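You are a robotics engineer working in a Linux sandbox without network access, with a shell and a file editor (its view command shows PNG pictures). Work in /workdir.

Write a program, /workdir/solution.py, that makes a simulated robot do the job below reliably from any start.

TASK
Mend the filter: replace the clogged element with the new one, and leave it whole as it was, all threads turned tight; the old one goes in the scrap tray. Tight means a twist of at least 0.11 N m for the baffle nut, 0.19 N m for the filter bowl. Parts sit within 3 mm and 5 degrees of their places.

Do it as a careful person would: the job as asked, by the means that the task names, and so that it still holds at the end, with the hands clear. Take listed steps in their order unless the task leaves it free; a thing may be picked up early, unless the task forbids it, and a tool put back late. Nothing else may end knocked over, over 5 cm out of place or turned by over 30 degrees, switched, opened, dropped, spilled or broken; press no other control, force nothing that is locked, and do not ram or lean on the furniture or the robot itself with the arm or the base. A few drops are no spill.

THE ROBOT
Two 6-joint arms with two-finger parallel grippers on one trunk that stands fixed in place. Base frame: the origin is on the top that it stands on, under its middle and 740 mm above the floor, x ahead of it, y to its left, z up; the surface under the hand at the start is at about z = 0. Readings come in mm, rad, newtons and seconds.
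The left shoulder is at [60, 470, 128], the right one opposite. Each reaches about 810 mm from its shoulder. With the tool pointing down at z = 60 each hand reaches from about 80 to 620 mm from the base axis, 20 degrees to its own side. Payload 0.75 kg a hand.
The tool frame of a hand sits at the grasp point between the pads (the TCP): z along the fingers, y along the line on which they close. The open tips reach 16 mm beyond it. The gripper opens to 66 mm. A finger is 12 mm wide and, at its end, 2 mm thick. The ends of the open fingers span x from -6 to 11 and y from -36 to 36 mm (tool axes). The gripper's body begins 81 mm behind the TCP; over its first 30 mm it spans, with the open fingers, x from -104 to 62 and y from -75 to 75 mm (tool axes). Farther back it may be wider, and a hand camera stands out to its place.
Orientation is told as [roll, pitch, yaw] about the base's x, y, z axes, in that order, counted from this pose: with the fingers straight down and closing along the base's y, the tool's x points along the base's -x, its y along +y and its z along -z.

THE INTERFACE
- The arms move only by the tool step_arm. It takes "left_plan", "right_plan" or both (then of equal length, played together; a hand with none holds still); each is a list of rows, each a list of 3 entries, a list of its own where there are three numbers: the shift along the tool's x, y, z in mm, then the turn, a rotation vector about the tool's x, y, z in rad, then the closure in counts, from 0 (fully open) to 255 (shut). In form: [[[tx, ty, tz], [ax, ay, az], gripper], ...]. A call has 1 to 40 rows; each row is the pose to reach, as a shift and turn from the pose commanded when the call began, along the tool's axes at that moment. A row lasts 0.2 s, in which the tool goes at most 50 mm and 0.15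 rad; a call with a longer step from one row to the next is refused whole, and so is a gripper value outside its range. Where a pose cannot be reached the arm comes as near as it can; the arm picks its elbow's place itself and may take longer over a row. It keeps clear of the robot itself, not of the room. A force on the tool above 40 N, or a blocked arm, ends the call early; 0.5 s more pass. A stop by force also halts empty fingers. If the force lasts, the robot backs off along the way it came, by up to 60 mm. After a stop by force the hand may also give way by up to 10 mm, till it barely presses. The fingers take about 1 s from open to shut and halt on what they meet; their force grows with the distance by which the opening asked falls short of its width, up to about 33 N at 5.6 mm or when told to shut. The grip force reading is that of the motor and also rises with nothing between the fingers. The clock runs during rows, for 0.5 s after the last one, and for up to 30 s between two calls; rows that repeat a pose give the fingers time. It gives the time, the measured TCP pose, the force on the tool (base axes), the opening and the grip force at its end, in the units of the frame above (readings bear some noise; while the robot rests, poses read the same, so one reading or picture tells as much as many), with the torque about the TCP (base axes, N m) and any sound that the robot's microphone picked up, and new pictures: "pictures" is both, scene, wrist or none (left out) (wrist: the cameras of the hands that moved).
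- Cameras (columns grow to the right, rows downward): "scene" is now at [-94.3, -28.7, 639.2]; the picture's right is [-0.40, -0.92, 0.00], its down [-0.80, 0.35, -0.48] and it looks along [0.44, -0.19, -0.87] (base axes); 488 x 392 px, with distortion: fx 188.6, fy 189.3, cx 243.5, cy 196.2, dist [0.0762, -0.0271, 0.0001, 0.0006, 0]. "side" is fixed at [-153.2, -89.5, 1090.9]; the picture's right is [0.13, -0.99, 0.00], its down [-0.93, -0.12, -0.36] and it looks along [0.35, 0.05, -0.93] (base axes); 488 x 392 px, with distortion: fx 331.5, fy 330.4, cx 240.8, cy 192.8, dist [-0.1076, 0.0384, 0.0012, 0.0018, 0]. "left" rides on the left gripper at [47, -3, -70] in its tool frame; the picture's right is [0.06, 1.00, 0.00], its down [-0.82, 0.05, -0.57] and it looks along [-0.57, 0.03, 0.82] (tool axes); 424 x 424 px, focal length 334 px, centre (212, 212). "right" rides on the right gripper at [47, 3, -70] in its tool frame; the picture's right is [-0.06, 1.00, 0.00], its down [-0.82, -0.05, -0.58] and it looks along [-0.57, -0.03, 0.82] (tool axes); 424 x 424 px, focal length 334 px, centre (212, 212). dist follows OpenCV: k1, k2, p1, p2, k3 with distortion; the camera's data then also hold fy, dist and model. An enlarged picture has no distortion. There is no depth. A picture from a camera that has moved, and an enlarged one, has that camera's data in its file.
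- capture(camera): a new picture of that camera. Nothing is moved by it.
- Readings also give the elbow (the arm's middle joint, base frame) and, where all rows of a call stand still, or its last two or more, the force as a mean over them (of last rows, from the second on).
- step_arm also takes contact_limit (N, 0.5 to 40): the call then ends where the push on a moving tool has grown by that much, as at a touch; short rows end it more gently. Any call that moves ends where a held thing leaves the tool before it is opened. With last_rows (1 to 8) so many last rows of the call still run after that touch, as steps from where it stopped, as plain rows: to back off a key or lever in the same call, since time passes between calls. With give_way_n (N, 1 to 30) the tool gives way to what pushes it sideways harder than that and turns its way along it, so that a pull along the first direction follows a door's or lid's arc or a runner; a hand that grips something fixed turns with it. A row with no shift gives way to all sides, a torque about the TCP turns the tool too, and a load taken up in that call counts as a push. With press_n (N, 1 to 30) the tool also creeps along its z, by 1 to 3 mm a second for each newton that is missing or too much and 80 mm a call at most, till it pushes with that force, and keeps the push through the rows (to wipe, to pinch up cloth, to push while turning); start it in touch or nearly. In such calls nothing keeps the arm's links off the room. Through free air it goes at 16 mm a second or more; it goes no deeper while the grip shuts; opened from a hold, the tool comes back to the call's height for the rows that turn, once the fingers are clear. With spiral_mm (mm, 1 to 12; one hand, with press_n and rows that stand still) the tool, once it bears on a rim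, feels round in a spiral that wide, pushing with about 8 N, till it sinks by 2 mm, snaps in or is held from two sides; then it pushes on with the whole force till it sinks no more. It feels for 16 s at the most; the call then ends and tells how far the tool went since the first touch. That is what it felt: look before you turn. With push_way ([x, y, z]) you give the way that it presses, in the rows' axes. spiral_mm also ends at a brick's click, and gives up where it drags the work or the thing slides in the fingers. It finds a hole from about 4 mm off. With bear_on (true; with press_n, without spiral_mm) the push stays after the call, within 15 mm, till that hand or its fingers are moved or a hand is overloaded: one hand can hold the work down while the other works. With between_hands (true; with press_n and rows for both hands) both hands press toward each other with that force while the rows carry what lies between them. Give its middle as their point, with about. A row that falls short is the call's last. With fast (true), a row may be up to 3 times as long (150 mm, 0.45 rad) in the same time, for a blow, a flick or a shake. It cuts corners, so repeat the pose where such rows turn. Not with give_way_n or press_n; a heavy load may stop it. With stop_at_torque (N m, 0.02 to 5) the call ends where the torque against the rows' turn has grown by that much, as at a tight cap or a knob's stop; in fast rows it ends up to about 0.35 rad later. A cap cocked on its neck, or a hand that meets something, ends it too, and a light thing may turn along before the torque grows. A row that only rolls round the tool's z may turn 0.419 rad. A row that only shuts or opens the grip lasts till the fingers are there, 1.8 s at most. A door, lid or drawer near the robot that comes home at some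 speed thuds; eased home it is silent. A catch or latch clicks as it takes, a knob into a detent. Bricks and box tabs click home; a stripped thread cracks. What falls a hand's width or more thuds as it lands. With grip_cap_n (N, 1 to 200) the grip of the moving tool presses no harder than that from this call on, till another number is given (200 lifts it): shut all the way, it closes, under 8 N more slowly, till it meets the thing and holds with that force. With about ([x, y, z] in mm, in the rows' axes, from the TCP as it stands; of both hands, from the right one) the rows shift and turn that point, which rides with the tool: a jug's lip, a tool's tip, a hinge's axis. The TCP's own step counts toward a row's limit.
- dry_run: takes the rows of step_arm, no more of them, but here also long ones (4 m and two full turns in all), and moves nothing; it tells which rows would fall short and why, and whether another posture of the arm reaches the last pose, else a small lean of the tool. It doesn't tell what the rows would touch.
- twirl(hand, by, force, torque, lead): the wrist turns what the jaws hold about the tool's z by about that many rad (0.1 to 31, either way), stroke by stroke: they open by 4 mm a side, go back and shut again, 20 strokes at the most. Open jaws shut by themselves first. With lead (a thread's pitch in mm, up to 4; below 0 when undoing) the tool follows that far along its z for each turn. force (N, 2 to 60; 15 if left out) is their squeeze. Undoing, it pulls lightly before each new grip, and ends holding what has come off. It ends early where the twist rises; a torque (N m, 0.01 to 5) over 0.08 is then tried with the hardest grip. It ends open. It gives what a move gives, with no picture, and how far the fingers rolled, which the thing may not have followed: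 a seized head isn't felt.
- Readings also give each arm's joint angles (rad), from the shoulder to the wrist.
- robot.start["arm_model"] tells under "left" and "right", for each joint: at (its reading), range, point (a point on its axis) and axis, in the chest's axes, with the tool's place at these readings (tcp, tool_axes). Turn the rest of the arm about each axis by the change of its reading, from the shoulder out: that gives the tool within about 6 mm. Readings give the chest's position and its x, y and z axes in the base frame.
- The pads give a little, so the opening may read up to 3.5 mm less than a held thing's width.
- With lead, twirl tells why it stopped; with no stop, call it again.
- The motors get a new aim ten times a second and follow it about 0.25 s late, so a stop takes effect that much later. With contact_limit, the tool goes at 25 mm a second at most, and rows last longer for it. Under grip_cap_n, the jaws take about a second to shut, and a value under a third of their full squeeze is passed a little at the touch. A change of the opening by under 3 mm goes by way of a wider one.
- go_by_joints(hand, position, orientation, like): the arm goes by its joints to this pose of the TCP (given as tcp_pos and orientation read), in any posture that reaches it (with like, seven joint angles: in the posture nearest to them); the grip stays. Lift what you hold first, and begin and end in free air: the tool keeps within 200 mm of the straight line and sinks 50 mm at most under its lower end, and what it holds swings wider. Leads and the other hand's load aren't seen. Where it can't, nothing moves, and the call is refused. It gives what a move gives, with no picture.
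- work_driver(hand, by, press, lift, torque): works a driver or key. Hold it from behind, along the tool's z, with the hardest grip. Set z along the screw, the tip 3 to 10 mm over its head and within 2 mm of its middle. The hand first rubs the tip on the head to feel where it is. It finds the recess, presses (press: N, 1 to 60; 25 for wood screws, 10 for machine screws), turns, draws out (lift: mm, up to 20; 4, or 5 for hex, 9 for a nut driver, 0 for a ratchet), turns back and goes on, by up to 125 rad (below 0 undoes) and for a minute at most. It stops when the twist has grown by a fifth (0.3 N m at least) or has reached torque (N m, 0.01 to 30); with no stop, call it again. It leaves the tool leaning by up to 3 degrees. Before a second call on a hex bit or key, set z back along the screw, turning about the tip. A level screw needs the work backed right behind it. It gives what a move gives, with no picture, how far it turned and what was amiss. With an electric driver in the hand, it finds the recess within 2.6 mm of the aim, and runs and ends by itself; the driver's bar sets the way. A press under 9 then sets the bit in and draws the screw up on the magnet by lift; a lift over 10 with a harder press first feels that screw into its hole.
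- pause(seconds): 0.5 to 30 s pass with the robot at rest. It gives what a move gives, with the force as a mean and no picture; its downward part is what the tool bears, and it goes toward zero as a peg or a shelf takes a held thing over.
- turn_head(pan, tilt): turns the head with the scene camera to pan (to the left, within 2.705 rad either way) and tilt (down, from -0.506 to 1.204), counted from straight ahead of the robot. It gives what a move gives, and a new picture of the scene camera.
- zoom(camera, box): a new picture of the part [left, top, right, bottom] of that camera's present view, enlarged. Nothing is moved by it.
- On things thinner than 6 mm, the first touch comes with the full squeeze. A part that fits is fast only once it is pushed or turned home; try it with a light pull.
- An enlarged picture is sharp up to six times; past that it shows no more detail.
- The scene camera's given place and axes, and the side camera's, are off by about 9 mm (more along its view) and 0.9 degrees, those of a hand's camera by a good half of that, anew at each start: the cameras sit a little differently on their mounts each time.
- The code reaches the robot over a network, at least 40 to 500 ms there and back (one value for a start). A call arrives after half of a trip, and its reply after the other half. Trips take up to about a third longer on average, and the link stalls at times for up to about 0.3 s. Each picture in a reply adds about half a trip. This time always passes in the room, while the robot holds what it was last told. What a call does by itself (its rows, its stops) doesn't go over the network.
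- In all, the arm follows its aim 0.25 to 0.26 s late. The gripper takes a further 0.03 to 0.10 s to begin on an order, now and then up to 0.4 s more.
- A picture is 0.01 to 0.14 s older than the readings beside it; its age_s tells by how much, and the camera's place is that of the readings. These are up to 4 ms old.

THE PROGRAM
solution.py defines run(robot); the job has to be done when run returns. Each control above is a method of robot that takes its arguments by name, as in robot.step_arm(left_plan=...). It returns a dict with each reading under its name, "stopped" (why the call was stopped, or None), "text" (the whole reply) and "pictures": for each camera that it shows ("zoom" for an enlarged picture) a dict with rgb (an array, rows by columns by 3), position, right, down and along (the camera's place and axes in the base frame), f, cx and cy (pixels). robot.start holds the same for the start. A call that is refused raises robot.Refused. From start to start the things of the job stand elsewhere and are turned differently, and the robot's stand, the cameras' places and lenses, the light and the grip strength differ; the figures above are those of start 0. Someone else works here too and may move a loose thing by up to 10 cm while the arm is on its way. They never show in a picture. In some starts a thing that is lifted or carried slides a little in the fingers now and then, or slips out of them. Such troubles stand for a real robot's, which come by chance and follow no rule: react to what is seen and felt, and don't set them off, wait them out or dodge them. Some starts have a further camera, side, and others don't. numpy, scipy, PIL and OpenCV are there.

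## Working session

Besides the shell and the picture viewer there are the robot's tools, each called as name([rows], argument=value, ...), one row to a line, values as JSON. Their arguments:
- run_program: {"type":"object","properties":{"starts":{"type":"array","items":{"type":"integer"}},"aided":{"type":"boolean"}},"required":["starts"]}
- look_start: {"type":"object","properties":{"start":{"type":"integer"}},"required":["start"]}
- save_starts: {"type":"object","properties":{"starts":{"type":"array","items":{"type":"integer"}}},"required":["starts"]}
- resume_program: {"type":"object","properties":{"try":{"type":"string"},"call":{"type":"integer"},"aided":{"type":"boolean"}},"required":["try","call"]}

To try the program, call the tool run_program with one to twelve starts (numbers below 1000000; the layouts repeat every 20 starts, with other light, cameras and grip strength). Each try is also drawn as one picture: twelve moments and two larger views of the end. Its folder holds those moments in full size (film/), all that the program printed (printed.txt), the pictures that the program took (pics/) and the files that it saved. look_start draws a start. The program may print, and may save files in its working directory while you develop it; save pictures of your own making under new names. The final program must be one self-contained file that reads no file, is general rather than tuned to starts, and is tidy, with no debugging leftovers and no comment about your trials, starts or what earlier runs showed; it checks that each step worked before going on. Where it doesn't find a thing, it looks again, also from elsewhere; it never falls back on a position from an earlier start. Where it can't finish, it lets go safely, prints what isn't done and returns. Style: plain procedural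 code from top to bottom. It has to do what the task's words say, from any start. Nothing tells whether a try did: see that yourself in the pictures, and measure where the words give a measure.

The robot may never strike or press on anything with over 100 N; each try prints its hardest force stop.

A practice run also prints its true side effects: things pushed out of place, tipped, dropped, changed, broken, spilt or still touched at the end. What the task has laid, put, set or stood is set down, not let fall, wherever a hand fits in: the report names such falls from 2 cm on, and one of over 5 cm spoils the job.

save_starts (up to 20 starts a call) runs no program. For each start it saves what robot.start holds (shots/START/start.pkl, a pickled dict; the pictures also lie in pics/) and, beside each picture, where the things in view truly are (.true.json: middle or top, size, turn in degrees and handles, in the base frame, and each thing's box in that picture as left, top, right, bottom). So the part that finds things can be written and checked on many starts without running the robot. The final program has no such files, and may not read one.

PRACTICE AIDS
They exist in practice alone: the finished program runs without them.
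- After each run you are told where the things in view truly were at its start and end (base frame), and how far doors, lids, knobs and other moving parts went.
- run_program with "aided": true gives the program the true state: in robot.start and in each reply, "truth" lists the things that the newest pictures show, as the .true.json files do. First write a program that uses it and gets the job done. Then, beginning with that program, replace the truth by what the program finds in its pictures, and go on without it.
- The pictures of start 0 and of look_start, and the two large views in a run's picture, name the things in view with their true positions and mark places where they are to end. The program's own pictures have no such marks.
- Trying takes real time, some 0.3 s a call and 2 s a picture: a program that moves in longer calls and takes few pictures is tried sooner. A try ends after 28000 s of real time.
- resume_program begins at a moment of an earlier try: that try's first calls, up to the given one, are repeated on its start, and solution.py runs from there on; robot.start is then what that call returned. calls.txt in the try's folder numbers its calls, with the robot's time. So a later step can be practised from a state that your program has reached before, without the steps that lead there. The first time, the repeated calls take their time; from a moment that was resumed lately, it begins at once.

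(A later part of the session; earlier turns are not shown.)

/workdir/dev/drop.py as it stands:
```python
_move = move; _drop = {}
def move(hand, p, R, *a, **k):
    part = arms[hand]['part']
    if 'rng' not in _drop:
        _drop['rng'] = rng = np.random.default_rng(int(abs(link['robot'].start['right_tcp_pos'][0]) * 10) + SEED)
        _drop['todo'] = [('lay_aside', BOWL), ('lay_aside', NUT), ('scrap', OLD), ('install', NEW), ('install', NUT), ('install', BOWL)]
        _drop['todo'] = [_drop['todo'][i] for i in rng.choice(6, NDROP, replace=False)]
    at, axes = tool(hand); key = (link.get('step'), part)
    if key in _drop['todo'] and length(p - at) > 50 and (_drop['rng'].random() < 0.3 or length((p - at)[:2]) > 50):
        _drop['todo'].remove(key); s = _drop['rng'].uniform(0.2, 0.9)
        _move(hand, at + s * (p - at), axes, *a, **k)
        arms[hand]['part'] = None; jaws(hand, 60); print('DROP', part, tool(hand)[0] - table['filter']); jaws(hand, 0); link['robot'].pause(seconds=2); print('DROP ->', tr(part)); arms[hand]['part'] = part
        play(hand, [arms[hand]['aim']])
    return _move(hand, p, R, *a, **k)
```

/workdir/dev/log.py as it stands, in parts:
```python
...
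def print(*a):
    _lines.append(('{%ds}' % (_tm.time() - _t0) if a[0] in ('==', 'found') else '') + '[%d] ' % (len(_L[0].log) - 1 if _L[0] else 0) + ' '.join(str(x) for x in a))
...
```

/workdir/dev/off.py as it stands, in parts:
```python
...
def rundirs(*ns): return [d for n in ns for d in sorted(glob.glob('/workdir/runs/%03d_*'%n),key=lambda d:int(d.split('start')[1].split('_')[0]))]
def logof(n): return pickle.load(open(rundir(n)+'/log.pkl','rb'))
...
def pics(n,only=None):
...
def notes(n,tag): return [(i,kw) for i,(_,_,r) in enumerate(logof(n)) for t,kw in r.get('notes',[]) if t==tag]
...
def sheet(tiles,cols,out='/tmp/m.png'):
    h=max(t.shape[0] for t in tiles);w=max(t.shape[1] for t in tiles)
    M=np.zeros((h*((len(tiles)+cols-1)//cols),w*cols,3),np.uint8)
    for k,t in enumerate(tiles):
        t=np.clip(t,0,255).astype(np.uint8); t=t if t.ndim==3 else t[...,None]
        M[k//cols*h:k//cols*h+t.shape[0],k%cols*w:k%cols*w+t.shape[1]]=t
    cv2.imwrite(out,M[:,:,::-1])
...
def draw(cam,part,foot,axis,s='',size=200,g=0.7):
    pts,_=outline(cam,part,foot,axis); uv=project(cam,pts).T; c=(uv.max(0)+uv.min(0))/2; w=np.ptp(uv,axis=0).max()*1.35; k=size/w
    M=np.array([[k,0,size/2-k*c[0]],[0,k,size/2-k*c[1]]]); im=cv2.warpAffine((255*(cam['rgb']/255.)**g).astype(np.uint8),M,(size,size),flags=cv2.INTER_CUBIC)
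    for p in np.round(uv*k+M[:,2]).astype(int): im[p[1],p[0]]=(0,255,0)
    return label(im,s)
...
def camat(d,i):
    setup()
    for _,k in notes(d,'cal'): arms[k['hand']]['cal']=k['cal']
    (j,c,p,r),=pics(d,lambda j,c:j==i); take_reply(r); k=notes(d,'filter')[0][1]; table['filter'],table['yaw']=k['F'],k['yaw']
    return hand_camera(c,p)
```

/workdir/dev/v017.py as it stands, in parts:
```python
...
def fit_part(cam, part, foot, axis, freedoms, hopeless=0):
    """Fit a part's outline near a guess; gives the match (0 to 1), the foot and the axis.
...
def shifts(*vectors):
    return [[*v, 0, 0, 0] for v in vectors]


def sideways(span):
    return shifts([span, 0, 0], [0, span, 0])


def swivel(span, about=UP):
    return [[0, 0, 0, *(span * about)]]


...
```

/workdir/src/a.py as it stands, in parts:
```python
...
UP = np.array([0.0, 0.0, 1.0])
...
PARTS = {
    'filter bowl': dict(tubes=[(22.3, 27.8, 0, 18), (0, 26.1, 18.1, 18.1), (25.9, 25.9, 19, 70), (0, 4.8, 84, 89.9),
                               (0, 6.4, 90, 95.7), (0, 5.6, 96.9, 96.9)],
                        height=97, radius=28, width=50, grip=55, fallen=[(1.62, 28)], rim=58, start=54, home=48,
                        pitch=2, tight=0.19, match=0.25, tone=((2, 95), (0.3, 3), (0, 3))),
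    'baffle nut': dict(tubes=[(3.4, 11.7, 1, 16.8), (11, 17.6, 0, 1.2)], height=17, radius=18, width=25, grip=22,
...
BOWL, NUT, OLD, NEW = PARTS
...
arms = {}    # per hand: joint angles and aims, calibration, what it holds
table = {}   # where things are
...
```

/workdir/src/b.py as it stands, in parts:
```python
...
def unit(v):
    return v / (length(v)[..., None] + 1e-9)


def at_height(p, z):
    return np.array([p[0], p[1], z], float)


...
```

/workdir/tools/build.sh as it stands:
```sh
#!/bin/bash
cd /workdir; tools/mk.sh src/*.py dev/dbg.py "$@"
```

```bash
cd /workdir && cat >> dev/drop.py <<'EOF'
EOF
sed -i "s/_drop\['todo'\] = \[_drop\['todo'\]\[i\] for i in rng.choice(6, NDROP, replace=False)\]/_drop['todo'] = list({*[_drop['todo'][i] for i in rng.choice(6, NDROP, replace=False)], *ALSO})/" dev/drop.py
echo "SEED = 0; NDROP = 2; ALSO = [('install', NEW), ('install', NUT)]" > /tmp/x.py; tools/build.sh dev/drop.py /tmp/x.py && cat dev/log.py && cat > /tmp/t1.py <<'EOF'
exec(open('/workdir/dev/off.py').read())
d=rundirs(17)[0]; print(d)
P=pics(d, lambda i,c:c in('scene','zoom'))
print([(i,c,p['kw'].get('box')) for i,c,p,_ in P][:20])
st=notes(d,'state'); print([s[1]['step'] for s in st])
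s=[k for i,k in st if k['step']==('lay_aside',(BOWL,))][0]
arms.update(s['arms']); table.update(s['table'])
print(table['head'].keys())
EOF
python /tmp/t1.py
```

```text
# ---- development logging wrapper ----
import pickle as _pk, traceback as _tb, builtins as _bi
class _Log:
    def __init__(s, robot):
        s.r = robot; s.start = robot.start; s.Refused = robot.Refused; s.log = []
        s._add('start', {}, robot.start)
    def _add(s, name, kw, rep):
        d = {k: v for k, v in rep.items() if k != 'pictures'}
        d['pictures'] = {c: {k: v for k, v in p.items() if k != 'rgb'} for c, p in rep.get('pictures', {}).items()}
        s.log.append((name, kw, d))
    def note(s, tag, **kw):
        s.log[-1][2].setdefault('notes', []).append((tag, kw))
    def __getattr__(s, name):
        def f(**kw):
            try:
                rep = getattr(s.r, name)(**kw)
            except s.r.Refused as e:
                s._add(name, kw, {'text': 'REFUSED ' + str(e)}); raise
            s._add(name, kw, rep)
            return rep
        return f
import time as _tm
_t0 = _tm.time()
_lines = []
_L = [None]
def print(*a):
    _lines.append(('{%ds}' % (_tm.time() - _t0) if a[0] in ('==', 'found') else '') + '[%d] ' % (len(_L[0].log) - 1 if _L[0] else 0) + ' '.join(str(x) for x in a))
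_run = run
def run(robot):
    import numpy
    numpy.set_printoptions(precision=2, suppress=True, linewidth=160)
    L = _L[0] = _Log(robot)
    try:
        _run(L)
    except Exception:
        print(_tb.format_exc())
    _pk.dump(L.log, open('log.pkl', 'wb'))
    open('out.txt', 'w').write('\n'.join(_lines) + '\n')
    _bi.print(('\n'.join(_lines[-1:]))[-120:])
/workdir/runs/017_start1
[(0, 'scene', None), (8, 'scene', None), (9, 'zoom', [100, 90, 387, 321]), (10, 'zoom', [202, 178, 283, 243]), (55, 'zoom', [100, 90, 387, 321]), (113, 'zoom', [100, 90, 387, 321]), (114, 'zoom', [287, 188, 426, 300]), (115, 'zoom', [211, 188, 350, 300]), (116, 'zoom', [137, 188, 276, 300]), (117, 'zoom', [60, 189, 199, 301]), (118, 'zoom', [270, 121, 409, 233]), (119, 'zoom', [205, 122, 344, 234]), (120, 'zoom', [142, 122, 281, 234]), (121, 'zoom', [78, 122, 217, 234]), (122, 'zoom', [181, 153, 303, 251]), (304, 'zoom', [100, 90, 387, 321]), (305, 'zoom', [287, 188, 426, 300]), (306, 'zoom', [211, 188, 350, 300]), (307, 'zoom', [137, 188, 276, 300]), (308, 'zoom', [60, 189, 199, 301])]
[('survey', ()), ('calibrate', ('right',)), ('calibrate', ('left',)), ('map_table', ()), ('lay_aside', ('filter bowl',)), ('lay_aside', ('filter bowl',)), ('lay_aside', ('baffle nut',)), ('scrap', ('clogged element',)), ('install', ('new element',)), ('install', ('baffle nut',)), ('install', ('filter bowl',)), ('install', ('filter bowl',)), ('install', ('filter bowl',)), ('install', ('filter bowl',)), ('install', ('filter bowl',)), ('install', ('filter bowl',)), ('install', ('filter bowl',)), ('withdraw', ('left',)), ('withdraw', ('right',))]
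dict_keys(['position', 'right', 'down', 'along', 'f', 'cx', 'cy', 'fy', 'dist', 'model', 'age_s', 'rgb'])
```

run_program(starts=[1,15,18,19,0,2], aided=true)

```text
start 1: the program ran to its end; ended at 986 s after 564 calls; force stops 0; side effects: af baffle is still touched; picture: runs/018_start1/film.png
truly, at the start (base frame, mm): new element middle [120.0, 47.0, 18.0], turned -176.0 degrees; baffle nut middle [214.0, 0.0, 102.0], turned -90.0 degrees; filter bowl middle [214.0, 0.0, 97.0], turned -90.0 degrees; clogged element middle [214.0, 0.0, 76.0], turned -90.0 degrees; scrap tray top [202.0, -191.0, 4.0], turned -102.0 degrees; leaflet middle [454.0, 4.0, 133.0], turned -92.0 degrees; scrap tray middle [202.0, -191.0, 15.0], turned -102.0 degrees
truly, at the end (base frame, mm): new element middle [214.0, 0.0, 76.0], turned -179.0 degrees; baffle nut middle [104.0, 376.0, 230.0], turned -158.0 degrees; filter bowl middle [216.0, 174.0, 49.0], turned -33.0 degrees; clogged element middle [203.0, -196.0, 22.0], turned -100.0 degrees; scrap tray top [202.0, -191.0, 4.0], turned -102.0 degrees; scrap tray middle [202.0, -191.0, 15.0], turned -102.0 degrees
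[564] Not done: screw the nut on, screw the bowl on.

start 15: the program ran to its end; ended at 1197 s after 575 calls; force stops 0; side effects: none; picture: runs/018_start15/film.png
truly, at the start (base frame, mm): new element middle [343.0, -41.0, 18.0], turned -132.0 degrees; baffle nut middle [314.0, 50.0, 102.0], turned -90.0 degrees; filter bowl middle [314.0, 50.0, 97.0], turned -90.0 degrees; clogged element middle [314.0, 50.0, 76.0], turned -90.0 degrees; scrap tray top [223.0, -119.0, 4.0], turned -109.0 degrees; scrap tray middle [223.0, -119.0, 15.0], turned -109.0 degrees; leaflet middle [546.0, 68.0, 133.0], turned -79.0 degrees
truly, at the end (base frame, mm): new element middle [346.0, -29.0, 18.0], turned -171.0 degrees; baffle nut middle [151.0, 232.0, 9.0], turned -41.0 degrees; filter bowl middle [141.0, 94.0, 49.0], turned -19.0 degrees; clogged element middle [236.0, -102.0, 18.0], turned -27.0 degrees; scrap tray top [223.0, -119.0, 4.0], turned -109.0 degrees; scrap tray middle [223.0, -119.0, 15.0], turned -109.0 degrees
[575] Not done: fit the new element, screw the nut on, screw the bowl on.

start 18: the program ran to its end; ended at 1265 s after 602 calls; force stops 0; side effects: none; picture: runs/018_start18/film.png
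truly, at the start (base frame, mm): new element middle [225.0, 200.0, 18.0], turned -154.0 degrees; baffle nut middle [264.0, 100.0, 102.0], turned -90.0 degrees; filter bowl middle [264.0, 100.0, 97.0], turned -90.0 degrees; clogged element middle [264.0, 100.0, 76.0], turned -90.0 degrees; scrap tray top [137.0, -101.0, 4.0], turned -118.0 degrees; leaflet holder middle [579.0, 640.0, 107.0], turned -90.0 degrees; leaflet middle [456.0, 30.0, 133.0], turned -87.0 degrees
truly, at the end (base frame, mm): new element middle [264.0, 100.0, 76.0], turned -145.0 degrees; baffle nut middle [264.0, 100.0, 102.0], turned -139.0 degrees; filter bowl middle [264.0, 100.0, 97.0], turned 139.0 degrees; clogged element middle [140.0, -103.0, 22.0], turned -110.0 degrees; scrap tray top [137.0, -101.0, 4.0], turned -118.0 degrees; leaflet holder middle [579.0, 640.0, 107.0], turned -90.0 degrees
[602] The filter is mended.

start 19: the program ran to its end; ended at 1129 s after 594 calls; force stops 0; side effects: none; picture: runs/018_start19/film.png
truly, at the start (base frame, mm): new element middle [176.0, 140.0, 18.0], turned 46.0 degrees; baffle nut middle [164.0, 0.0, 102.0], turned -90.0 degrees; filter bowl middle [164.0, 0.0, 97.0], turned -90.0 degrees; clogged element middle [164.0, 0.0, 76.0], turned -90.0 degrees; scrap tray top [115.0, -166.0, 4.0], turned -68.0 degrees; leaflet middle [354.0, -32.0, 133.0], turned -95.0 degrees; scrap tray middle [115.0, -166.0, 15.0], turned -68.0 degrees
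truly, at the end (base frame, mm): new element middle [164.0, 0.0, 76.0], turned -30.0 degrees; baffle nut middle [164.0, 0.0, 102.0], turned 161.0 degrees; filter bowl middle [164.0, 0.0, 97.0], turned -67.0 degrees; clogged element middle [115.0, -164.0, 22.0], turned -86.0 degrees; scrap tray top [115.0, -166.0, 4.0], turned -68.0 degrees; leaflet holder middle [479.0, 540.0, 107.0], turned -90.0 degrees; scrap tray middle [115.0, -166.0, 15.0], turned -68.0 degrees
[594] The filter is mended.

start 0: the program ran to its end; ended at 668 s after 370 calls; force stops 0; side effects: none; picture: runs/018_start0/film.png
truly, at the start (base frame, mm): new element middle [55.0, -61.0, 18.0], turned -86.0 degrees; baffle nut middle [164.0, 0.0, 102.0], turned -90.0 degrees; filter bowl middle [164.0, 0.0, 97.0], turned -90.0 degrees; clogged element middle [164.0, 0.0, 76.0], turned -90.0 degrees; scrap tray top [156.0, -215.0, 4.0], turned -65.0 degrees; leaflet holder middle [479.0, 540.0, 107.0], turned -90.0 degrees; scrap tray middle [156.0, -215.0, 15.0], turned -65.0 degrees
truly, at the end (base frame, mm): new element middle [-88.0, -100.0, 14.0], turned -75.0 degrees; baffle nut middle [19.0, 162.0, 9.0], turned -19.0 degrees; filter bowl middle [149.0, 172.0, 49.0], turned -61.0 degrees; clogged element middle [158.0, -216.0, 22.0], turned -98.0 degrees; scrap tray top [157.0, -215.0, 4.0], turned -65.0 degrees; scrap tray middle [157.0, -215.0, 15.0], turned -65.0 degrees; leaflet middle [434.0, 33.0, 133.0], turned -81.0 degrees
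[370] Not done: fit the new element, screw the nut on, screw the bowl on.

start 2: the program ran to its end; ended at 1603 s after 736 calls; force stops 0; side effects: none; picture: runs/018_start2/film.png
truly, at the start (base frame, mm): new element middle [282.0, 200.0, 18.0], turned 68.0 degrees; baffle nut middle [314.0, 0.0, 102.0], turned -90.0 degrees; filter bowl middle [314.0, 0.0, 97.0], turned -90.0 degrees; clogged element middle [314.0, 0.0, 76.0], turned -90.0 degrees; scrap tray top [199.0, -111.0, 4.0], turned -84.0 degrees; scrap tray middle [199.0, -111.0, 15.0], turned -84.0 degrees; leaflet middle [502.0, 47.0, 133.0], turned -96.0 degrees
truly, at the end (base frame, mm): new element middle [314.0, 0.0, 76.0], turned 134.0 degrees; baffle nut middle [314.0, 0.0, 102.0], turned -52.0 degrees; filter bowl middle [314.0, 0.0, 97.0], turned -135.0 degrees; clogged element middle [200.0, -113.0, 22.0], turned -84.0 degrees; scrap tray top [199.0, -111.0, 4.0], turned -84.0 degrees; scrap tray middle [199.0, -111.0, 15.0], turned -84.0 degrees
[736] The filter is mended.
```

```bash
cd /workdir; for s in 1 15 0; do echo "#### $s"; grep -n "==\|Mishap\|DROP\|found\|grasp\|Trace\|Error" runs/018_start$s/out.txt | cut -c1-170 | sed -n '5,60p'; done
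```

```text
#### 1
10:{61s}[54] == lay_aside ('filter bowl',) 90.0
14:[108] DROP filter bowl [ -1.61  83.11 211.79]
15:[110] DROP -> ([156.0, 205.0], 36.0, 93, -11.0)
16:[111] Mishap: the filter bowl slipped out of the fingers.
17:{157s}[111] == lay_aside ('filter bowl',) 227.2
18:{190s}[130] found filter bowl ['0.49'] err [-0.6  0.6 -1.4] tilt 93
19:[130] grasp filter bowl ['2.71 left 0.1 0.4', '2.71 left 3.3 -0.4']
27:[153] Mishap: the filter bowl is no longer at [ 29. 157.   0.].
28:{231s}[153] == lay_aside ('filter bowl',) 292.2
29:{272s}[171] found filter bowl ['0.54'] err [ 0.4  0.3 -1.4] tilt 93
30:[171] grasp filter bowl ['2.25 left 1.2 0.7', '2.33 left 1.2 0.6']
38:[193] grasp filter bowl ['0.00 left -0.0 0.0', '0.08 left -0.0 -0.2']
46:{351s}[216] == lay_aside ('baffle nut',) 393.8
53:{567s}[325] == scrap ('clogged element',) 641.9
54:[325] grasp clogged element ['0.06 right -0.0 0.0', '0.14 right -0.0 0.2']
63:{602s}[355] == install ('new element',) 685.9
64:{606s}[360] found new element ['0.78'] err [-0.3  0.2  0. ] tilt 0
65:[360] grasp new element ['0.10 right -0.0 0.0', '0.11 left -0.3 0.0']
69:[371] DROP new element [-95.23  46.94  63.82]
70:[373] DROP -> ([119.0, 16.0], -180.0, 90, -2.0)
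71:[374] Mishap: the new element slipped out of the fingers.
72:{624s}[374] == install ('new element',) 716.2
73:{647s}[394] found new element ['0.71', '0.71'] err [-0.1  0.7 -0. ] tilt 90
74:[394] grasp new element ['0.13 right 3.3 -0.6', '0.20 right 0.1 0.6']
77:[399] Mishap: the new element is no longer at [117.  39.  14.].
78:{656s}[399] == install ('new element',) 747.2
79:{680s}[418] found new element ['0.64', '0.64'] err [-0.4  0.3 -0. ] tilt 90
80:[418] grasp new element ['0.24 right 0.0 0.4', '0.45 left 6.1 -0.4']
88:[441] grasp new element ['0.11 right -0.3 0.0', '0.18 right -0.0 0.2']
98:{749s}[473] == install ('baffle nut',) 850.3
99:[473] grasp baffle nut ['0.10 left -0.0 0.0', '0.18 left -0.0 0.2']
104:[486] DROP baffle nut [ 30.7  157.18 174.61]
105:[488] DROP -> ([326.0, 157.0], -88.0, 105, -10.0)
106:[489] Mishap: the baffle nut slipped out of the fingers.
107:{770s}[489] == install ('baffle nut',) 880.1
108:{792s}[508] found baffle nut ['0.62', '0.62', '0.53'] err [-0.6  0.1 -0.1] tilt 105
109:[508] grasp baffle nut ['6.76 left -2.1 0.7', '6.84 left -2.1 0.6']
117:[526] Mishap: the left hand did not get to its place.
118:{813s}[526] == install ('baffle nut',) 926.8
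119:[526] grasp baffle nut ['6.54 left -2.1 0.4', '6.76 left -2.1 0.7']
127:[553] Mishap: the left hand did not get to its place.
128:{843s}[553] == install ('baffle nut',) 967.9
133:[558] Mishap: the left hand did not get to its place.
134:{851s}[558] == withdraw ('left',) 977.9
137:[562] Mishap: row 7 steps farther than a row can; nothing moved.
138:{858s}[562] == withdraw ('left',) 983.9
139:[563] Mishap: row 7 steps farther than a row can; nothing moved.
140:{859s}[563] == withdraw ('left',) 983.9
141:[564] Mishap: row 7 steps farther than a row can; nothing moved.
142:{861s}[564] == withdraw ('right',) 983.9
#### 15
10:{62s}[56] == lay_aside ('filter bowl',) 86.9
14:[111] DROP filter bowl [-14.19 105.7  209.93]
15:[113] DROP -> ([298.0, 249.0], 6.0, 93, -14.0)
16:[114] Mishap: the filter bowl slipped out of the fingers.
17:{158s}[114] == lay_aside ('filter bowl',) 221.0
18:{206s}[133] found filter bowl ['0.59'] err [-4.   0.8 -1.4] tilt 93
19:[133] grasp filter bowl ['3.75 left -0.7 0.4', '3.75 left -0.7 0.6']
27:[155] grasp filter bowl ['0.00 left -0.0 0.0', '0.08 left -0.0 -0.2']
35:{291s}[179] == lay_aside ('baffle nut',) 326.1
42:{495s}[286] == scrap ('clogged element',) 564.6
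43:[286] grasp clogged element ['0.16 right -0.0 0.2', '0.24 right -0.0 0.4']
48:[299] DROP clogged element [-29.26 -56.86 173.01]
49:[301] DROP -> ([353.0, -80.0], -136.0, 90, -4.0)
50:[302] Mishap: the clogged element slipped out of the fingers.
51:{518s}[302] == scrap ('clogged element',) 592.9
52:{545s}[321] found clogged element ['0.72', '0.72', '0.72'] err [ 2.7 -0.3 -0. ] tilt 90
53:[321] grasp clogged element ['2.75 right 4.5 -0.4', '2.92 right 1.4 0.4']
62:{580s}[346] == install ('new element',) 652.0
63:{586s}[352] found new element ['0.66'] err [1.7 0.9 0. ] tilt 0
64:[352] grasp new element ['0.21 right -0.3 0.2', '0.28 left 0.6 0.4']
70:[367] DROP new element [ 31.79 -68.06 178.46]
71:[369] DROP -> ([346.0, -29.0], -171.0, 74, -6.0)
72:[370] Mishap: the new element slipped out of the fingers.
73:{606s}[370] == install ('new element',) 686.7
74:{629s}[389] found new element ['0.60', '0.60', '0.60'] err [ 4.1 -2.8 -4. ] tilt 74
75:[389] grasp new element ['0.00 right 0.3 0.7', '0.07 right 0.3 0.6']
78:[394] Mishap: the new element is no longer at [353.  -6.  14.].
79:{639s}[394] == install ('new element',) 712.1
80:{661s}[413] found new element ['0.60', '0.60', '0.50'] err [ 4.3 -2.6 -4. ] tilt 74
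81:[413] grasp new element ['1.10 left -0.8 0.4', '1.70 left 2.4 -0.4']
84:[418] Mishap: the new element is no longer at [346. -54.  14.].
85:{670s}[418] == install ('new element',) 739.0
86:{778s}[447] found new element ['0.50', '0.50', '0.50'] err [ 4.1 -2.8 -4. ] tilt 74
87:[447] grasp new element ['0.04 right 0.3 0.7', '0.08 right 0.3 0.6']
90:[452] Mishap: the new element is no longer at [353.  -6.  14.].
91:{788s}[452] == install ('new element',) 835.8
92:{892s}[481] found new element ['0.50', '0.50', '0.50'] err [ 4.2 -2.6 -4. ] tilt 74
93:[481] grasp new element ['1.08 left -0.8 0.4', '1.69 left 2.4 -0.4']
96:[488] Mishap: the new element is no longer at [346. -54.  14.].
97:{902s}[488] == install ('new element',) 936.5
98:[517] Mishap: the new element is not in view.
99:{1000s}[517] == install ('new element',) 1016.7
100:[545] Mishap: the new element is not in view.
101:{1097s}[545] == install ('new element',) 1100.2
102:[573] Mishap: the new element is not in view.
103:{1198s}[573] == withdraw ('left',) 1184.8
104:{1198s}[573] == withdraw ('right',) 1184.8
#### 0
10:{64s}[54] == lay_aside ('filter bowl',) 84.7
14:[116] DROP filter bowl [ -1.34   2.67 156.34]
15:[118] DROP -> ([164.0, 0.0], -57.0, 0, 55.0)
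22:{197s}[138] == lay_aside ('baffle nut',) 255.6
30:{416s}[256] == scrap ('clogged element',) 508.3
31:[256] grasp clogged element ['0.06 right -0.0 0.0', '0.14 right -0.0 -0.2']
40:{455s}[283] == install ('new element',) 549.6
41:{461s}[288] found new element ['0.74'] err [ 0.1 -2.7  0. ] tilt 0
42:[288] grasp new element ['0.38 right 0.3 0.6', '0.68 left -1.5 0.4']
46:[299] DROP new element [-105.88  -66.3   103.31]
47:[301] DROP -> ([-88.0, -100.0], -75.0, 90, -3.0)
48:[302] Mishap: the new element slipped out of the fingers.
49:{481s}[302] == install ('new element',) 580.2
50:{505s}[322] found new element ['0.77', '0.76', '0.76'] err [-0.3 -5.1 -0. ] tilt 90
51:[322] grasp new element ['0.00 right -1.6 0.7', '0.07 right -1.6 0.6']
55:[329] Mishap: the new element is no longer at [ -69. -103.   14.].
56:{518s}[329] == install ('new element',) 611.5
57:{544s}[348] found new element ['0.76', '0.76', '0.67'] err [-0.  -5.1 -0. ] tilt 90
58:[348] grasp new element ['3.24 left -1.0 0.7', '3.24 right -4.9 0.7']
64:[356] Mishap: the left hand did not get to its place.
65:{556s}[356] == install ('new element',) 653.0
66:[356] grasp new element ['3.24 left -1.1 0.7', '3.24 right -4.9 0.7']
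73:[362] Mishap: the left hand did not get to its place.
74:{563s}[362] == install ('new element',) 660.6
75:[362] grasp new element ['3.24 left -1.1 0.7', '3.24 right -4.9 0.7']
82:[367] Mishap: the left hand did not get to its place.
83:{567s}[367] == withdraw ('left',) 665.3
87:{568s}[370] == withdraw ('right',) 667.8
```

```bash
cd /workdir && sed -n '19,28p;73,88p;108,137p' runs/018_start1/out.txt | cut -c1-200; echo; sed -n '74,84p' runs/018_start15/out.txt | cut -c1-200; echo; sed -n '50,66p' runs/018_start0/out.txt | cut -c1-200
```

```text
[130] grasp filter bowl ['2.71 left 0.1 0.4', '2.71 left 3.3 -0.4']
[133] see filter bowl 0.46 [176.07 162.87  28.  ] err [-3.6 -3.  -1.4] tilt 93
[135] see filter bowl 0.48 [175.06 162.74  28.  ] err [-4.2 -2.9 -1.4] tilt 93
[137] see filter bowl 0.36 [173.38 163.53  28.  ] err [-5.5 -1.9 -1.4] tilt 93
[141] load 0.46 [-44.47   0.    16.31] tilt 53.6 err [-4.1 -4.7  1.4] tilt 33
[143] load 0.44 [-44.72   0.    16.44] tilt 53.6 err [-4.1 -4.1  1.6] tilt 32
[149] down p [-206.7  165.4   55.4] Fz 9.3 Tz -0.02 op 48.4 27.9 
[153] see filter bowl 0.22 [ 15.61 166.81   0.  ] err [ 27.1 -25.1  21.5] tilt 93
[153] Mishap: the filter bowl is no longer at [ 29. 157.   0.].
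{231s}[153] == lay_aside ('filter bowl',) 292.2
{647s}[394] found new element ['0.71', '0.71'] err [-0.1  0.7 -0. ] tilt 90
[394] grasp new element ['0.13 right 3.3 -0.6', '0.20 right 0.1 0.6']
[397] see new element 0.62 [117.07  38.62  14.  ] err [-0.9  1.7 -0. ] tilt 90
[399] see new element 0.02 [116.05  31.29  14.  ] err [ -8.5 -73.3  -0. ] tilt 90
[399] Mishap: the new element is no longer at [117.  39.  14.].
{656s}[399] == install ('new element',) 747.2
{680s}[418] found new element ['0.64', '0.64'] err [-0.4  0.3 -0. ] tilt 90
[418] grasp new element ['0.24 right 0.0 0.4', '0.45 left 6.1 -0.4']
[421] see new element 0.62 [122.16 104.85  14.  ] err [-0.3 -0.  -0. ] tilt 90
[423] see new element 0.64 [121.27 106.36  14.  ] err [-1.1  1.5 -0. ] tilt 90
[425] see new element 0.50 [121.36 107.08  14.  ] err [-1.2  2.2 -0. ] tilt 90
[429] load 0.72 [-17.42  -0.    18.07] tilt 52.7 err [-0.1  0.8  1.2] tilt 30
[431] load 0.72 [-17.41   0.    18.14] tilt 52.7 err [-1.8  0.9  0.8] tilt 30
[437] down p [-176.7 -158.3   31.9] Fz 8.4 Tz 0.02 op 26.2 27.3 
[441] see new element 0.88 [  46.52 -144.68    0.  ] err [-1.   1.4  0. ] tilt 0
[441] grasp new element ['0.11 right -0.3 0.0', '0.18 right -0.0 0.2']
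{792s}[508] found baffle nut ['0.62', '0.62', '0.53'] err [-0.6  0.1 -0.1] tilt 105
[508] grasp baffle nut ['6.76 left -2.1 0.7', '6.84 left -2.1 0.6']
[509]    >> ['left hand out of reach, approached as far as the arm can: row 35 (row 35: joint 5 at its end (1 is at the shoulder); short by 8.0 mm and 0.07 rad)']
[511]    >> ['the left wrist leant on something, up to 7 N']
[513] go: off left [-10.67   7.05  -1.2 ] 4
[515] see baffle nut 0.71 [313.88 161.13  16.6 ] err [-3.7  2.5 -0.1] tilt 105
[520] go: off left [-6.6   4.36 -1.95] 2.5
[521] see baffle nut 0.69 [312.77 160.75  16.6 ] err [-4.8  2.2 -0.1] tilt 105
[526] go: off left [-5.68  3.24 -4.54] 1.5
[526] Mishap: the left hand did not get to its place.
{813s}[526] == install ('baffle nut',) 926.8
[526] grasp baffle nut ['6.54 left -2.1 0.4', '6.76 left -2.1 0.7']
[532] go: off left [-2.25  0.97 -4.95] 4
[534] see baffle nut 0.60 [313.91 161.39  16.6 ] err [-3.6  2.7 -0.1] tilt 105
[539] go: off left [ 3.36  1.24 -0.16] 2.5
[540] see baffle nut 0.65 [313.3  160.93  16.6 ] err [-4.3  2.3 -0.1] tilt 105
[545] go: off left [-1.44  0.64  1.46] 1.5
[546] see baffle nut 0.62 [313.23 161.25  16.6 ] err [-4.3  2.4 -0.1] tilt 105
[553] go: off left [ -8.98 -37.04  -3.55] 4
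[553] Mishap: the left hand did not get to its place.
{843s}[553] == install ('baffle nut',) 967.9
[554]    >> ["left hand out of reach, approached as far as the arm can: row 2 (row 2: the arm would meet the robot's body; short by 18.0 mm and 0.07 rad)"]
[555]    >> ["left hand out of reach, approached as far as the arm can: row 2 (row 2: the arm would meet the robot's body; short by 25.0 mm and 0.105 rad)"]
[556]    >> ["left hand out of reach, approached as far as the arm can: row 1 (row 1: the arm would meet the robot's body; short by 31.0 mm and 0.122 rad)"]
[558] go: off left [-148.95   86.5    -5.13] 4
[558] Mishap: the left hand did not get to its place.
{851s}[558] == withdraw ('left',) 977.9
[560]    >> ['left hand out of reach, approached as far as the arm can: row 5 (row 5: joint 6 at its end (1 is at the shoulder); short by 13.0 mm and 0.087 rad)']
[561]    >> ['left hand out of reach, approached as far as the arm can: row 1 (row 1: joint 6 at its end (1 is at the shoulder); short by 29.0 mm and 0.105 rad)']
[562] Mishap: row 7 steps farther than a row can; nothing moved.

{629s}[389] found new element ['0.60', '0.60', '0.60'] err [ 4.1 -2.8 -4. ] tilt 74
[389] grasp new element ['0.00 right 0.3 0.7', '0.07 right 0.3 0.6']
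[392] see new element 0.44 [352.59  -6.24  14.  ] err [-0.   3.9 -4. ] tilt 74
[394] see new element 0.37 [348.96  -9.    14.  ] err [-2.7  1.1 -4. ] tilt 74
[394] Mishap: the new element is no longer at [353.  -6.  14.].
{639s}[394] == install ('new element',) 712.1
{661s}[413] found new element ['0.60', '0.60', '0.50'] err [ 4.3 -2.6 -4. ] tilt 74
[413] grasp new element ['1.10 left -0.8 0.4', '1.70 left 2.4 -0.4']
[416] see new element 0.49 [346.04 -54.2   14.  ] err [-1.8 -8.4 -4. ] tilt 74
[418] see new element 0.35 [347.68 -48.48  14.  ] err [-0.4 -2.6 -4. ] tilt 74
[418] Mishap: the new element is no longer at [346. -54.  14.].

{505s}[322] found new element ['0.77', '0.76', '0.76'] err [-0.3 -5.1 -0. ] tilt 90
[322] grasp new element ['0.00 right -1.6 0.7', '0.07 right -1.6 0.6']
[325] see new element 0.57 [ -67.97 -100.77   14.  ] err [-2.6 -6.4 -0. ] tilt 90
[327] see new element 0.41 [ -68.88 -102.83   14.  ] err [-3.6 -8.3 -0. ] tilt 90
[329] see new element 0.26 [ -71.96 -101.1    14.  ] err [-6.6 -6.7 -0. ] tilt 90
[329] Mishap: the new element is no longer at [ -69. -103.   14.].
{518s}[329] == install ('new element',) 611.5
{544s}[348] found new element ['0.76', '0.76', '0.67'] err [-0.  -5.1 -0. ] tilt 90
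[348] grasp new element ['3.24 left -1.0 0.7', '3.24 right -4.9 0.7']
[351] see new element 0.57 [ -99.63 -103.07   14.  ] err [ 0.6  0.2 -0. ] tilt 90
[352]    >> ["left hand out of reach, approached as far as the arm can: row 6 (row 6: the arm would meet the robot's body; short by 7.0 mm and 0.0 rad)"]
[354]    >> ["left hand out of reach, approached as far as the arm can: row 8 (row 8: the arm would meet the robot's body; short by 5.0 mm and 0.0 rad)"]
[356]    >> ["left hand out of reach, approached as far as the arm can: row 8 (row 8: the arm would meet the robot's body; short by 4.0 mm and 0.0 rad)"]
[356] go: off left [40.58 12.96 67.51] 2.5
[356] Mishap: the left hand did not get to its place.
{556s}[356] == install ('new element',) 653.0
[356] grasp new element ['3.24 left -1.1 0.7', '3.24 right -4.9 0.7']
```

```bash
cd /workdir && cat > /tmp/t2.py <<'EOF'
exec(open('/workdir/dev/off.py').read())
L=logof('/workdir/runs/018_start1')
for i in list(range(508,514))+list(range(545,563)):
    n,kw,r=L[i]
    if 'left_tcp_pos' in r: print(i,n,len(kw.get('left_plan',[])),np.array(r['left_tcp_pos']),np.array(r['left_joint angles']),r['left_contact_force'],r['left_opening'])
EOF
python /tmp/t2.py; ls runs/018_start1/film
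```

```text
509 step_arm 37 [430.  176.7 186.3] [ 0.48  0.8   0.    0.62  0.57  2.16 -2.15] [-11.4, 5.1, -3.9] 66.0
510 step_arm 4 [429.  175.5 186.1] [ 0.48  0.8   0.    0.62  0.57  2.16 -2.15] [-12.7, 5.9, -5.0] 66.0
511 step_arm 4 [426.5 174.1 185.9] [ 0.49  0.79  0.    0.63  0.57  2.16 -2.15] [-9.8, 5.1, -4.2] 66.0
512 step_arm 4 [427.4 171.6 184.1] [ 0.49  0.81  0.    0.62  0.58  2.16 -2.15] [-6.7, 4.0, -4.3] 66.0
513 step_arm 4 [423.7 171.6 184.2] [ 0.49  0.79  0.    0.64  0.58  2.16 -2.16] [-9.8, 4.1, -4.4] 66.0
545 step_arm 2 [329.1 150.   33. ] [ 0.69  0.49  0.    1.61  0.4   1.29 -2.32] [-3.7, 3.3, -0.1] 52.2
547 step_arm 1 [328.  149.4  32.5] [ 0.69  0.5   0.    1.6   0.4   1.3  -2.33] [-3.3, 2.4, 1.4] 23.7
548 step_arm 17 [320.  138.7 188.7] [ 0.72  0.35  0.    1.29  0.4   1.74 -2.1 ] [0.4, 0.5, -3.7] 23.7
549 step_arm 12 [ 64.2 101.  164.5] [ 1.82  0.15  0.    1.68 -0.5   1.53 -1.3 ] [-1.2, -5.0, 0.6] 23.7
550 step_arm 4 [ 63.6 100.4 164.6] [ 1.83  0.15  0.    1.69 -0.51  1.52 -1.3 ] [-1.6, -4.6, 0.4] 23.7
551 step_arm 4 [ 64.8 101.1 164.4] [ 1.82  0.15  0.    1.7  -0.51  1.51 -1.3 ] [-0.6, -5.8, -0.3] 23.7
552 step_arm 4 [ 62.5 102.3 165.9] [ 1.83  0.14  0.    1.7  -0.51  1.51 -1.29] [-0.8, -4.9, 1.0] 23.7
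553 step_arm 3 [ 61.8 103.  166.2] [ 1.84  0.14  0.    1.71 -0.52  1.51 -1.29] [-1.6, -5.6, 0.7] 23.7
554 step_arm 10 [ 75.5  66.4 161.3] [ 1.77  0.33  0.    1.46 -0.49  1.65 -1.3 ] [1.2, 5.4, -1.3] 23.7
555 step_arm 10 [ 49.1  85.6 159.5] [ 1.85  0.27  0.    1.55 -0.49  1.63 -1.34] [-1.9, -6.0, 0.4] 23.7
556 step_arm 12 [ 49.1  85.8 159.8] [ 1.85  0.27  0.    1.55 -0.49  1.63 -1.35] [-0.7, -5.2, 0.1] 23.7
557 step_arm 12 [ 49.7  91.2 165.5] [ 1.85  0.24  0.    1.57 -0.49  1.63 -1.36] [1.2, 5.0, -1.7] 23.7
558 step_arm 12 [ 52.5  89.8 164.4] [ 1.84  0.24  0.    1.57 -0.5   1.62 -1.35] [0.7, 4.9, -1.8] 23.7
559 step_arm 10 [ 39.1 288.  206.6] [ 2.18 -0.72  0.    2.31 -0.45  1.48 -1.82] [-1.6, -1.8, 1.8] 23.7
560 step_arm 12 [ 82.3 371.  244.6] [ 1.56 -1.11  0.    2.28 -0.11  1.64 -2.91] [-1.3, -0.3, -2.3] 23.6
561 step_arm 23 [ 83.  371.9 246.2] [ 1.53 -1.11  0.    2.27 -0.09  1.64 -2.92] [-1.9, 0.3, -3.4] 23.6
00_0s.png
01_35s.png
02_75s.png
03_125s.png
04_177s.png
05_258s.png
06_327s.png
07_454s.png
08_633s.png
09_760s.png
10_887s.png
11_986s.png
```

View /workdir/runs/018_start1/film.png

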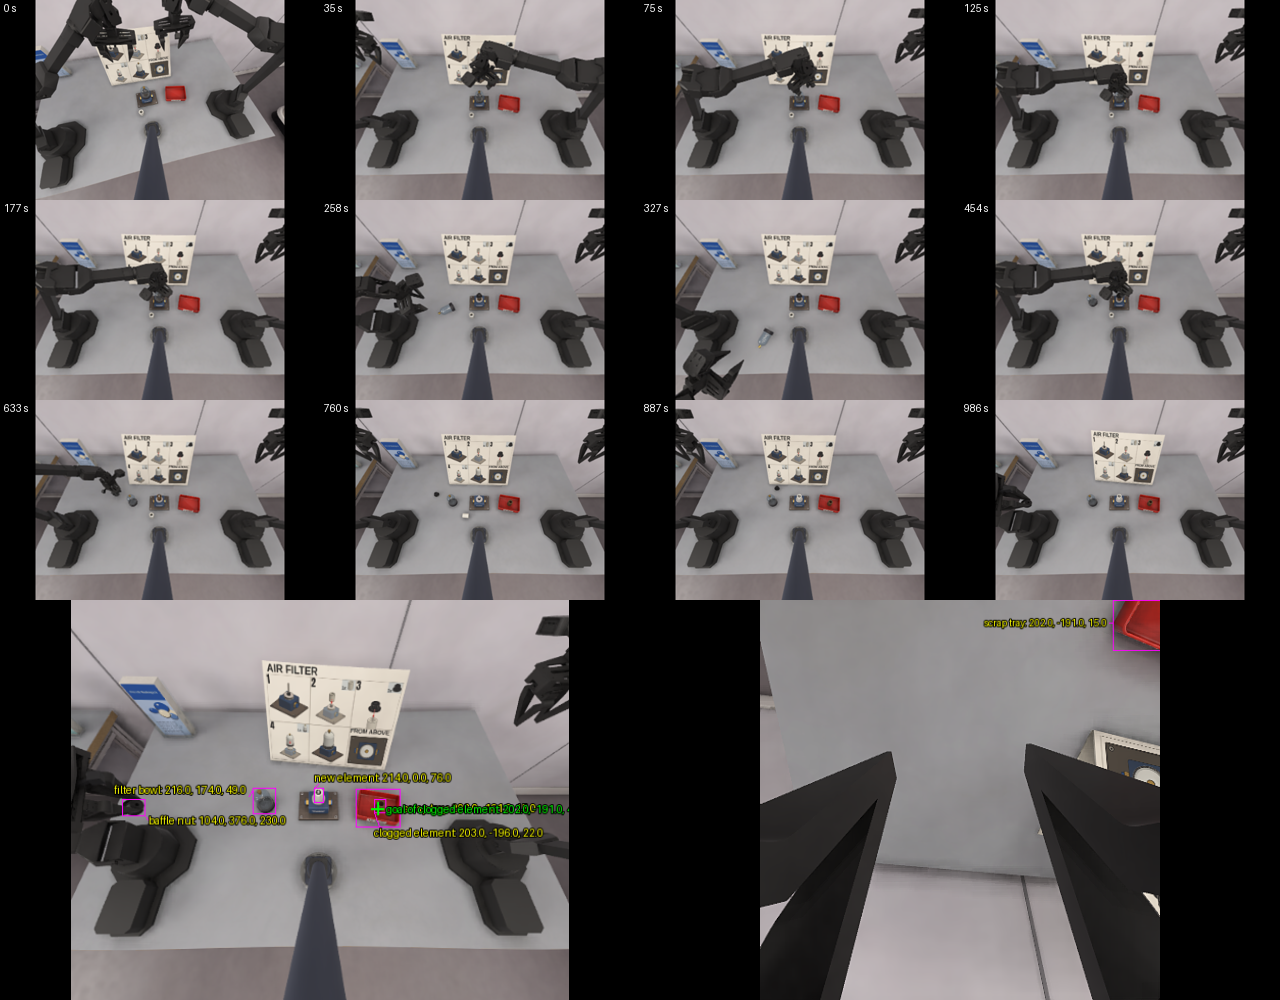

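```bash
cd /workdir && grep -c "out of reach" runs/01[5-8]_*/out.txt | grep -v ":0"; grep -h ">>" runs/01[5-8]_*/out.txt | sed 's/^\[[0-9]*\] *//; s/[0-9.]\+/N/g' | cut -c1-150 | sort | uniq -c | sort -rn | head -20; for p in "new element" "baffle nut" "filter bowl" "clogged element"; do echo $p; grep -h "see $p" runs/01[6-8]_*/out.txt | grep "tilt 0" | awk '{print $5}' | sort -n | awk '{a[NR]=$1} END{for(i=1;i<=14;i++) printf "%s ",a[i]; print "... med",a[int(NR/2)],NR}'; done
```

```text
runs/016_start13/out.txt:2
runs/018_start0/out.txt:16
runs/018_start1/out.txt:6
    270 >> ['stops so far: N, the hardest at N N']
     21 >> ['heard: thud']
     13 >> ['left hand out of reach, approached as far as the arm can: row N (row N: the arm is stretched; short by N mm and N rad)']
      6 >> ['stopped in row N (right hand): the force on the tool passed its limit at N N (the readings are from after the stop); the commanded pose is now th
      6 >> ["left hand out of reach, approached as far as the arm can: row N (row N: the arm would meet the robot's body; short by N mm and N rad)"]
      4 >> ['stopped in row N (left hand): the held thing left the tool; the commanded pose is now the measured one']
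      3 >> ['left hand out of reach, approached as far as the arm can: row N (row N: joint N at its end (N is at the shoulder); short by N mm and N rad)']
      2 >> ['stops so far: N, the hardest at N N', 'stopped in row N (right hand): the torque grew by the amount asked; the commanded pose is now the measured
      2 >> ['right hand out of reach, approached as far as the arm can: row N (row N: joint N at its end (N is at the shoulder); short by N mm and N rad)', 's
      1 >> ['the left wrist leant on something, up to N N']
      1 >> ['stops so far: N, the hardest at N N', 'stopped in row N (right hand): the held thing left the tool; the commanded pose is now the measured one']
      1 >> ['stops so far: N, the hardest at N N', 'stopped in row N (right hand): the force on the tool passed its limit at N N (the readings are from after 
      1 >> ['stopped in row N (right hand): the held thing left the tool; the commanded pose is now the measured one']
      1 >> ['stopped in row N (left hand): the force on the tool passed its limit at N N (the readings are from after the stop); the commanded pose is now the
      1 >> ['heard: thud, thud']
new element
0.02 0.07 0.34 0.38 0.46 0.48 0.49 0.49 0.50 0.51 0.51 0.51 0.51 0.51 ... med 0.66 93
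baffle nut
0.20 0.29 0.59 0.59 0.61 0.61 0.62 0.63 0.63 0.63 0.63 0.64 0.64 0.64 ... med 0.70 141
filter bowl
0.02 0.21 0.23 0.27 0.30 0.32 0.33 0.34 0.36 0.36 0.37 0.37 0.39 0.39 ... med 0.47 142
clogged element
0.25 0.31 0.39 0.42 0.45 0.48 0.55 0.64 0.64 0.64 0.65 0.65 0.65 0.66 ... med 0.69 83
```

```bash
cd /workdir && cat > /tmp/t3.py <<'EOF'
exec(open('/workdir/dev/off.py').read())
tiles=[]
for d,i,foot,yaw in (('018_start15',392,[352.59,-6.24,14],None),('018_start15',394,[348.96,-9,14],None),('018_start15',416,[346.04,-54.2,14],None),('018_start15',418,[347.68,-48.48,14],None),('018_start0',325,[-67.97,-100.77,14],None),('018_start0',327,[-68.88,-102.83,14],None),('018_start0',329,[-71.96,-101.1,14],None)):
    cam=camat('/workdir/runs/'+d,i); part=NEW; t=cam['T'][part]; foot=np.array(foot,float)
    F0=pics('/workdir/runs/'+d,lambda j,c:j==0)[0][2]['T'][BOWL]['centre']
    c=np.array(t['centre'])-F0+table['filter']; axis=unit(at_height(c-foot,0))
    m,f,a=fit_part(cam,part,foot,axis,sideways(7)+swivel(0.4))
    tiles.append(draw(cam,part,f,a,'%.2f'%m,180)); t0=time.time()
    ray=unit(f+25*a-cam['position'])
    m,f,a=fit_part(cam,part,f,a,sideways(2)+shifts(7*ray)+swivel(0.3,unit(np.cross(UP,a))))
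    m1=m
    m,f,a=fit_part(cam,part,f,a,sideways(2)+swivel(0.15))
    tiles.append(draw(cam,part,f,a,'%.2f %.2f'%(m1,m),180)); print(d,i,m,f+18*a-at_height(c,t['centre'][2]),np.degrees(np.arccos(a[2])),time.time()-t0)
sheet(tiles[::2]+tiles[1::2],7)
EOF
python /tmp/t3.py
```

```text
018_start15 392 0.4475256 [-0.29  3.94 -1.97] 78.11522782262016 0.29514503479003906
018_start15 394 0.42284435 [-2.82  1.67 -5.49] 95.73020632659052 0.5475201606750488
018_start15 416 0.65263116 [-2.12 -6.4  -9.1 ] 76.90098564946365 0.39555954933166504
018_start15 418 0.3730569 [ 0.23  3.32 -2.49] 89.10250202184832 0.41089415550231934
018_start0 325 0.598944 [ 2.45 -5.23 -4.71] 91.31224910564666 0.3204958438873291
018_start0 327 0.31634328 [ 1.45 -3.41 -4.02] 92.94966424568418 0.5708000659942627
018_start0 329 0.5094913 [ 1.82 -5.96 -2.73] 89.69356677916161 0.7733135223388672
```

View /tmp/m.png

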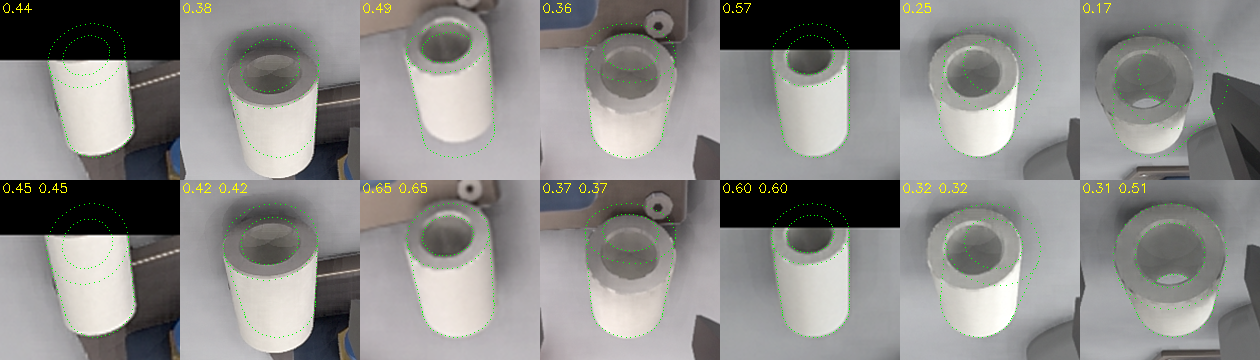

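```bash
cd /workdir && cat > /tmp/t4.py <<'EOF'
exec(open('/workdir/dev/off.py').read())
import re
tiles=[]
for d in rundirs(16,17,18):
    for l in open(d+'/out.txt'):
        m=re.match(r'\[(\d+)\] see (\w+ \w+) ([\d.]+) \[(.*?)\] (.*)',l)
        if m and 'tilt 0' in m[5] and float(m[3])<PARTS[m[2]]['match']+(0.125 if m[2]!=BOWL else 0.085):
            cam=camat(d,int(m[1])); foot=np.array(m[4].split(),float)
            tiles.append(draw(cam,m[2],foot,UP,'%s %s %s'%(d[-11:].replace('start','').strip('/'),m[1],m[3]),160)); print(d[-11:],l.strip())
sheet(tiles,8)
EOF
python /tmp/t4.py
```

```text
/016_start6 [254] see clogged element 0.42 [184.41 -99.89   4.  ] err [ 0.7 -0.1  0. ] tilt 0
016_start13 [588] see filter bowl 0.33 [172.7  -63.4   48.81] err [0.2 0.  0.3] tilt 0
016_start13 [651] see filter bowl 0.30 [172.85 -63.83  55.1 ] err [ 0.3 -0.4  0.6] tilt 0
016_start13 [767] see filter bowl 0.27 [173.05 -63.55  49.08] err [ 0.5 -0.1  0.6] tilt 0
016_start13 [786] see filter bowl 0.23 [160.84 -59.13   8.  ] err [-11.7   4.3 -40.5] tilt 0
016_start13 [801] see filter bowl 0.32 [163.64 -61.19   8.  ] err [ -8.9   2.2 -40.5] tilt 0
016_start13 [804] see filter bowl 0.21 [161.24 -58.16   8.  ] err [-11.3   5.3 -40.5] tilt 0
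/017_start1 [346] see new element 0.46 [212.75   2.79  58.08] err [-0.8 -0.1  0.1] tilt 0
/017_start3 [313] see new element 0.38 [272.59  21.59  58.  ] err [-10.9 381.1  58. ] tilt 0
/017_start3 [317] see new element 0.34 [274.43  22.25  58.  ] err [ -9.1 381.7  58. ] tilt 0
017_start12 [217] see baffle nut 0.29 [206.5   93.28  89.79] err [  21.3 -133.    89.3] tilt 0
017_start14 [267] see clogged element 0.39 [ 157.41 -199.04    4.  ] err [ 2.  -0.6  0. ] tilt 0
017_start14 [283] see new element 0.02 [124.49 167.55   0.  ] err [-84.9  -7.    0. ] tilt 0
017_start15 [313] see clogged element 0.45 [320.72 117.75  22.  ] err [-266.7  343.8    4. ] tilt 0
017_start15 [315] see clogged element 0.31 [317.47 119.54  22.  ] err [-270.1  345.6    4. ] tilt 0
017_start15 [493] see new element 0.49 [317.87  50.8   58.6 ] err [-1.1 -0.2  0.6] tilt 0
017_start16 [281] see clogged element 0.25 [ 236.49 -144.29    4.  ] err [ 4.3 -1.3  0. ] tilt 0
017_start17 [310] see clogged element 0.48 [ 208.64 -155.28    4.  ] err [ 1.6 -0.6  0. ] tilt 0
017_start17 [326] see new element 0.07 [226.28 147.07   0.  ] err [-89.7 -23.3   0. ] tilt 0
/018_start1 [472] see new element 0.49 [212.51   2.81  57.9 ] err [-1.  -0.1 -0.1] tilt 0
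/018_start2 [254] see baffle nut 0.20 [142.05 205.84   0.  ] err [-25.  -21.5  -0.5] tilt 0
018_start15 [363] see new element 0.48 [364.33 -46.03   0.  ] err [-0.7  1.   0. ] tilt 0
018_start18 [511] see filter bowl 0.02 [ 85.69 116.5    0.  ] err [-68.2 -75.8  -0.5] tilt 0
```

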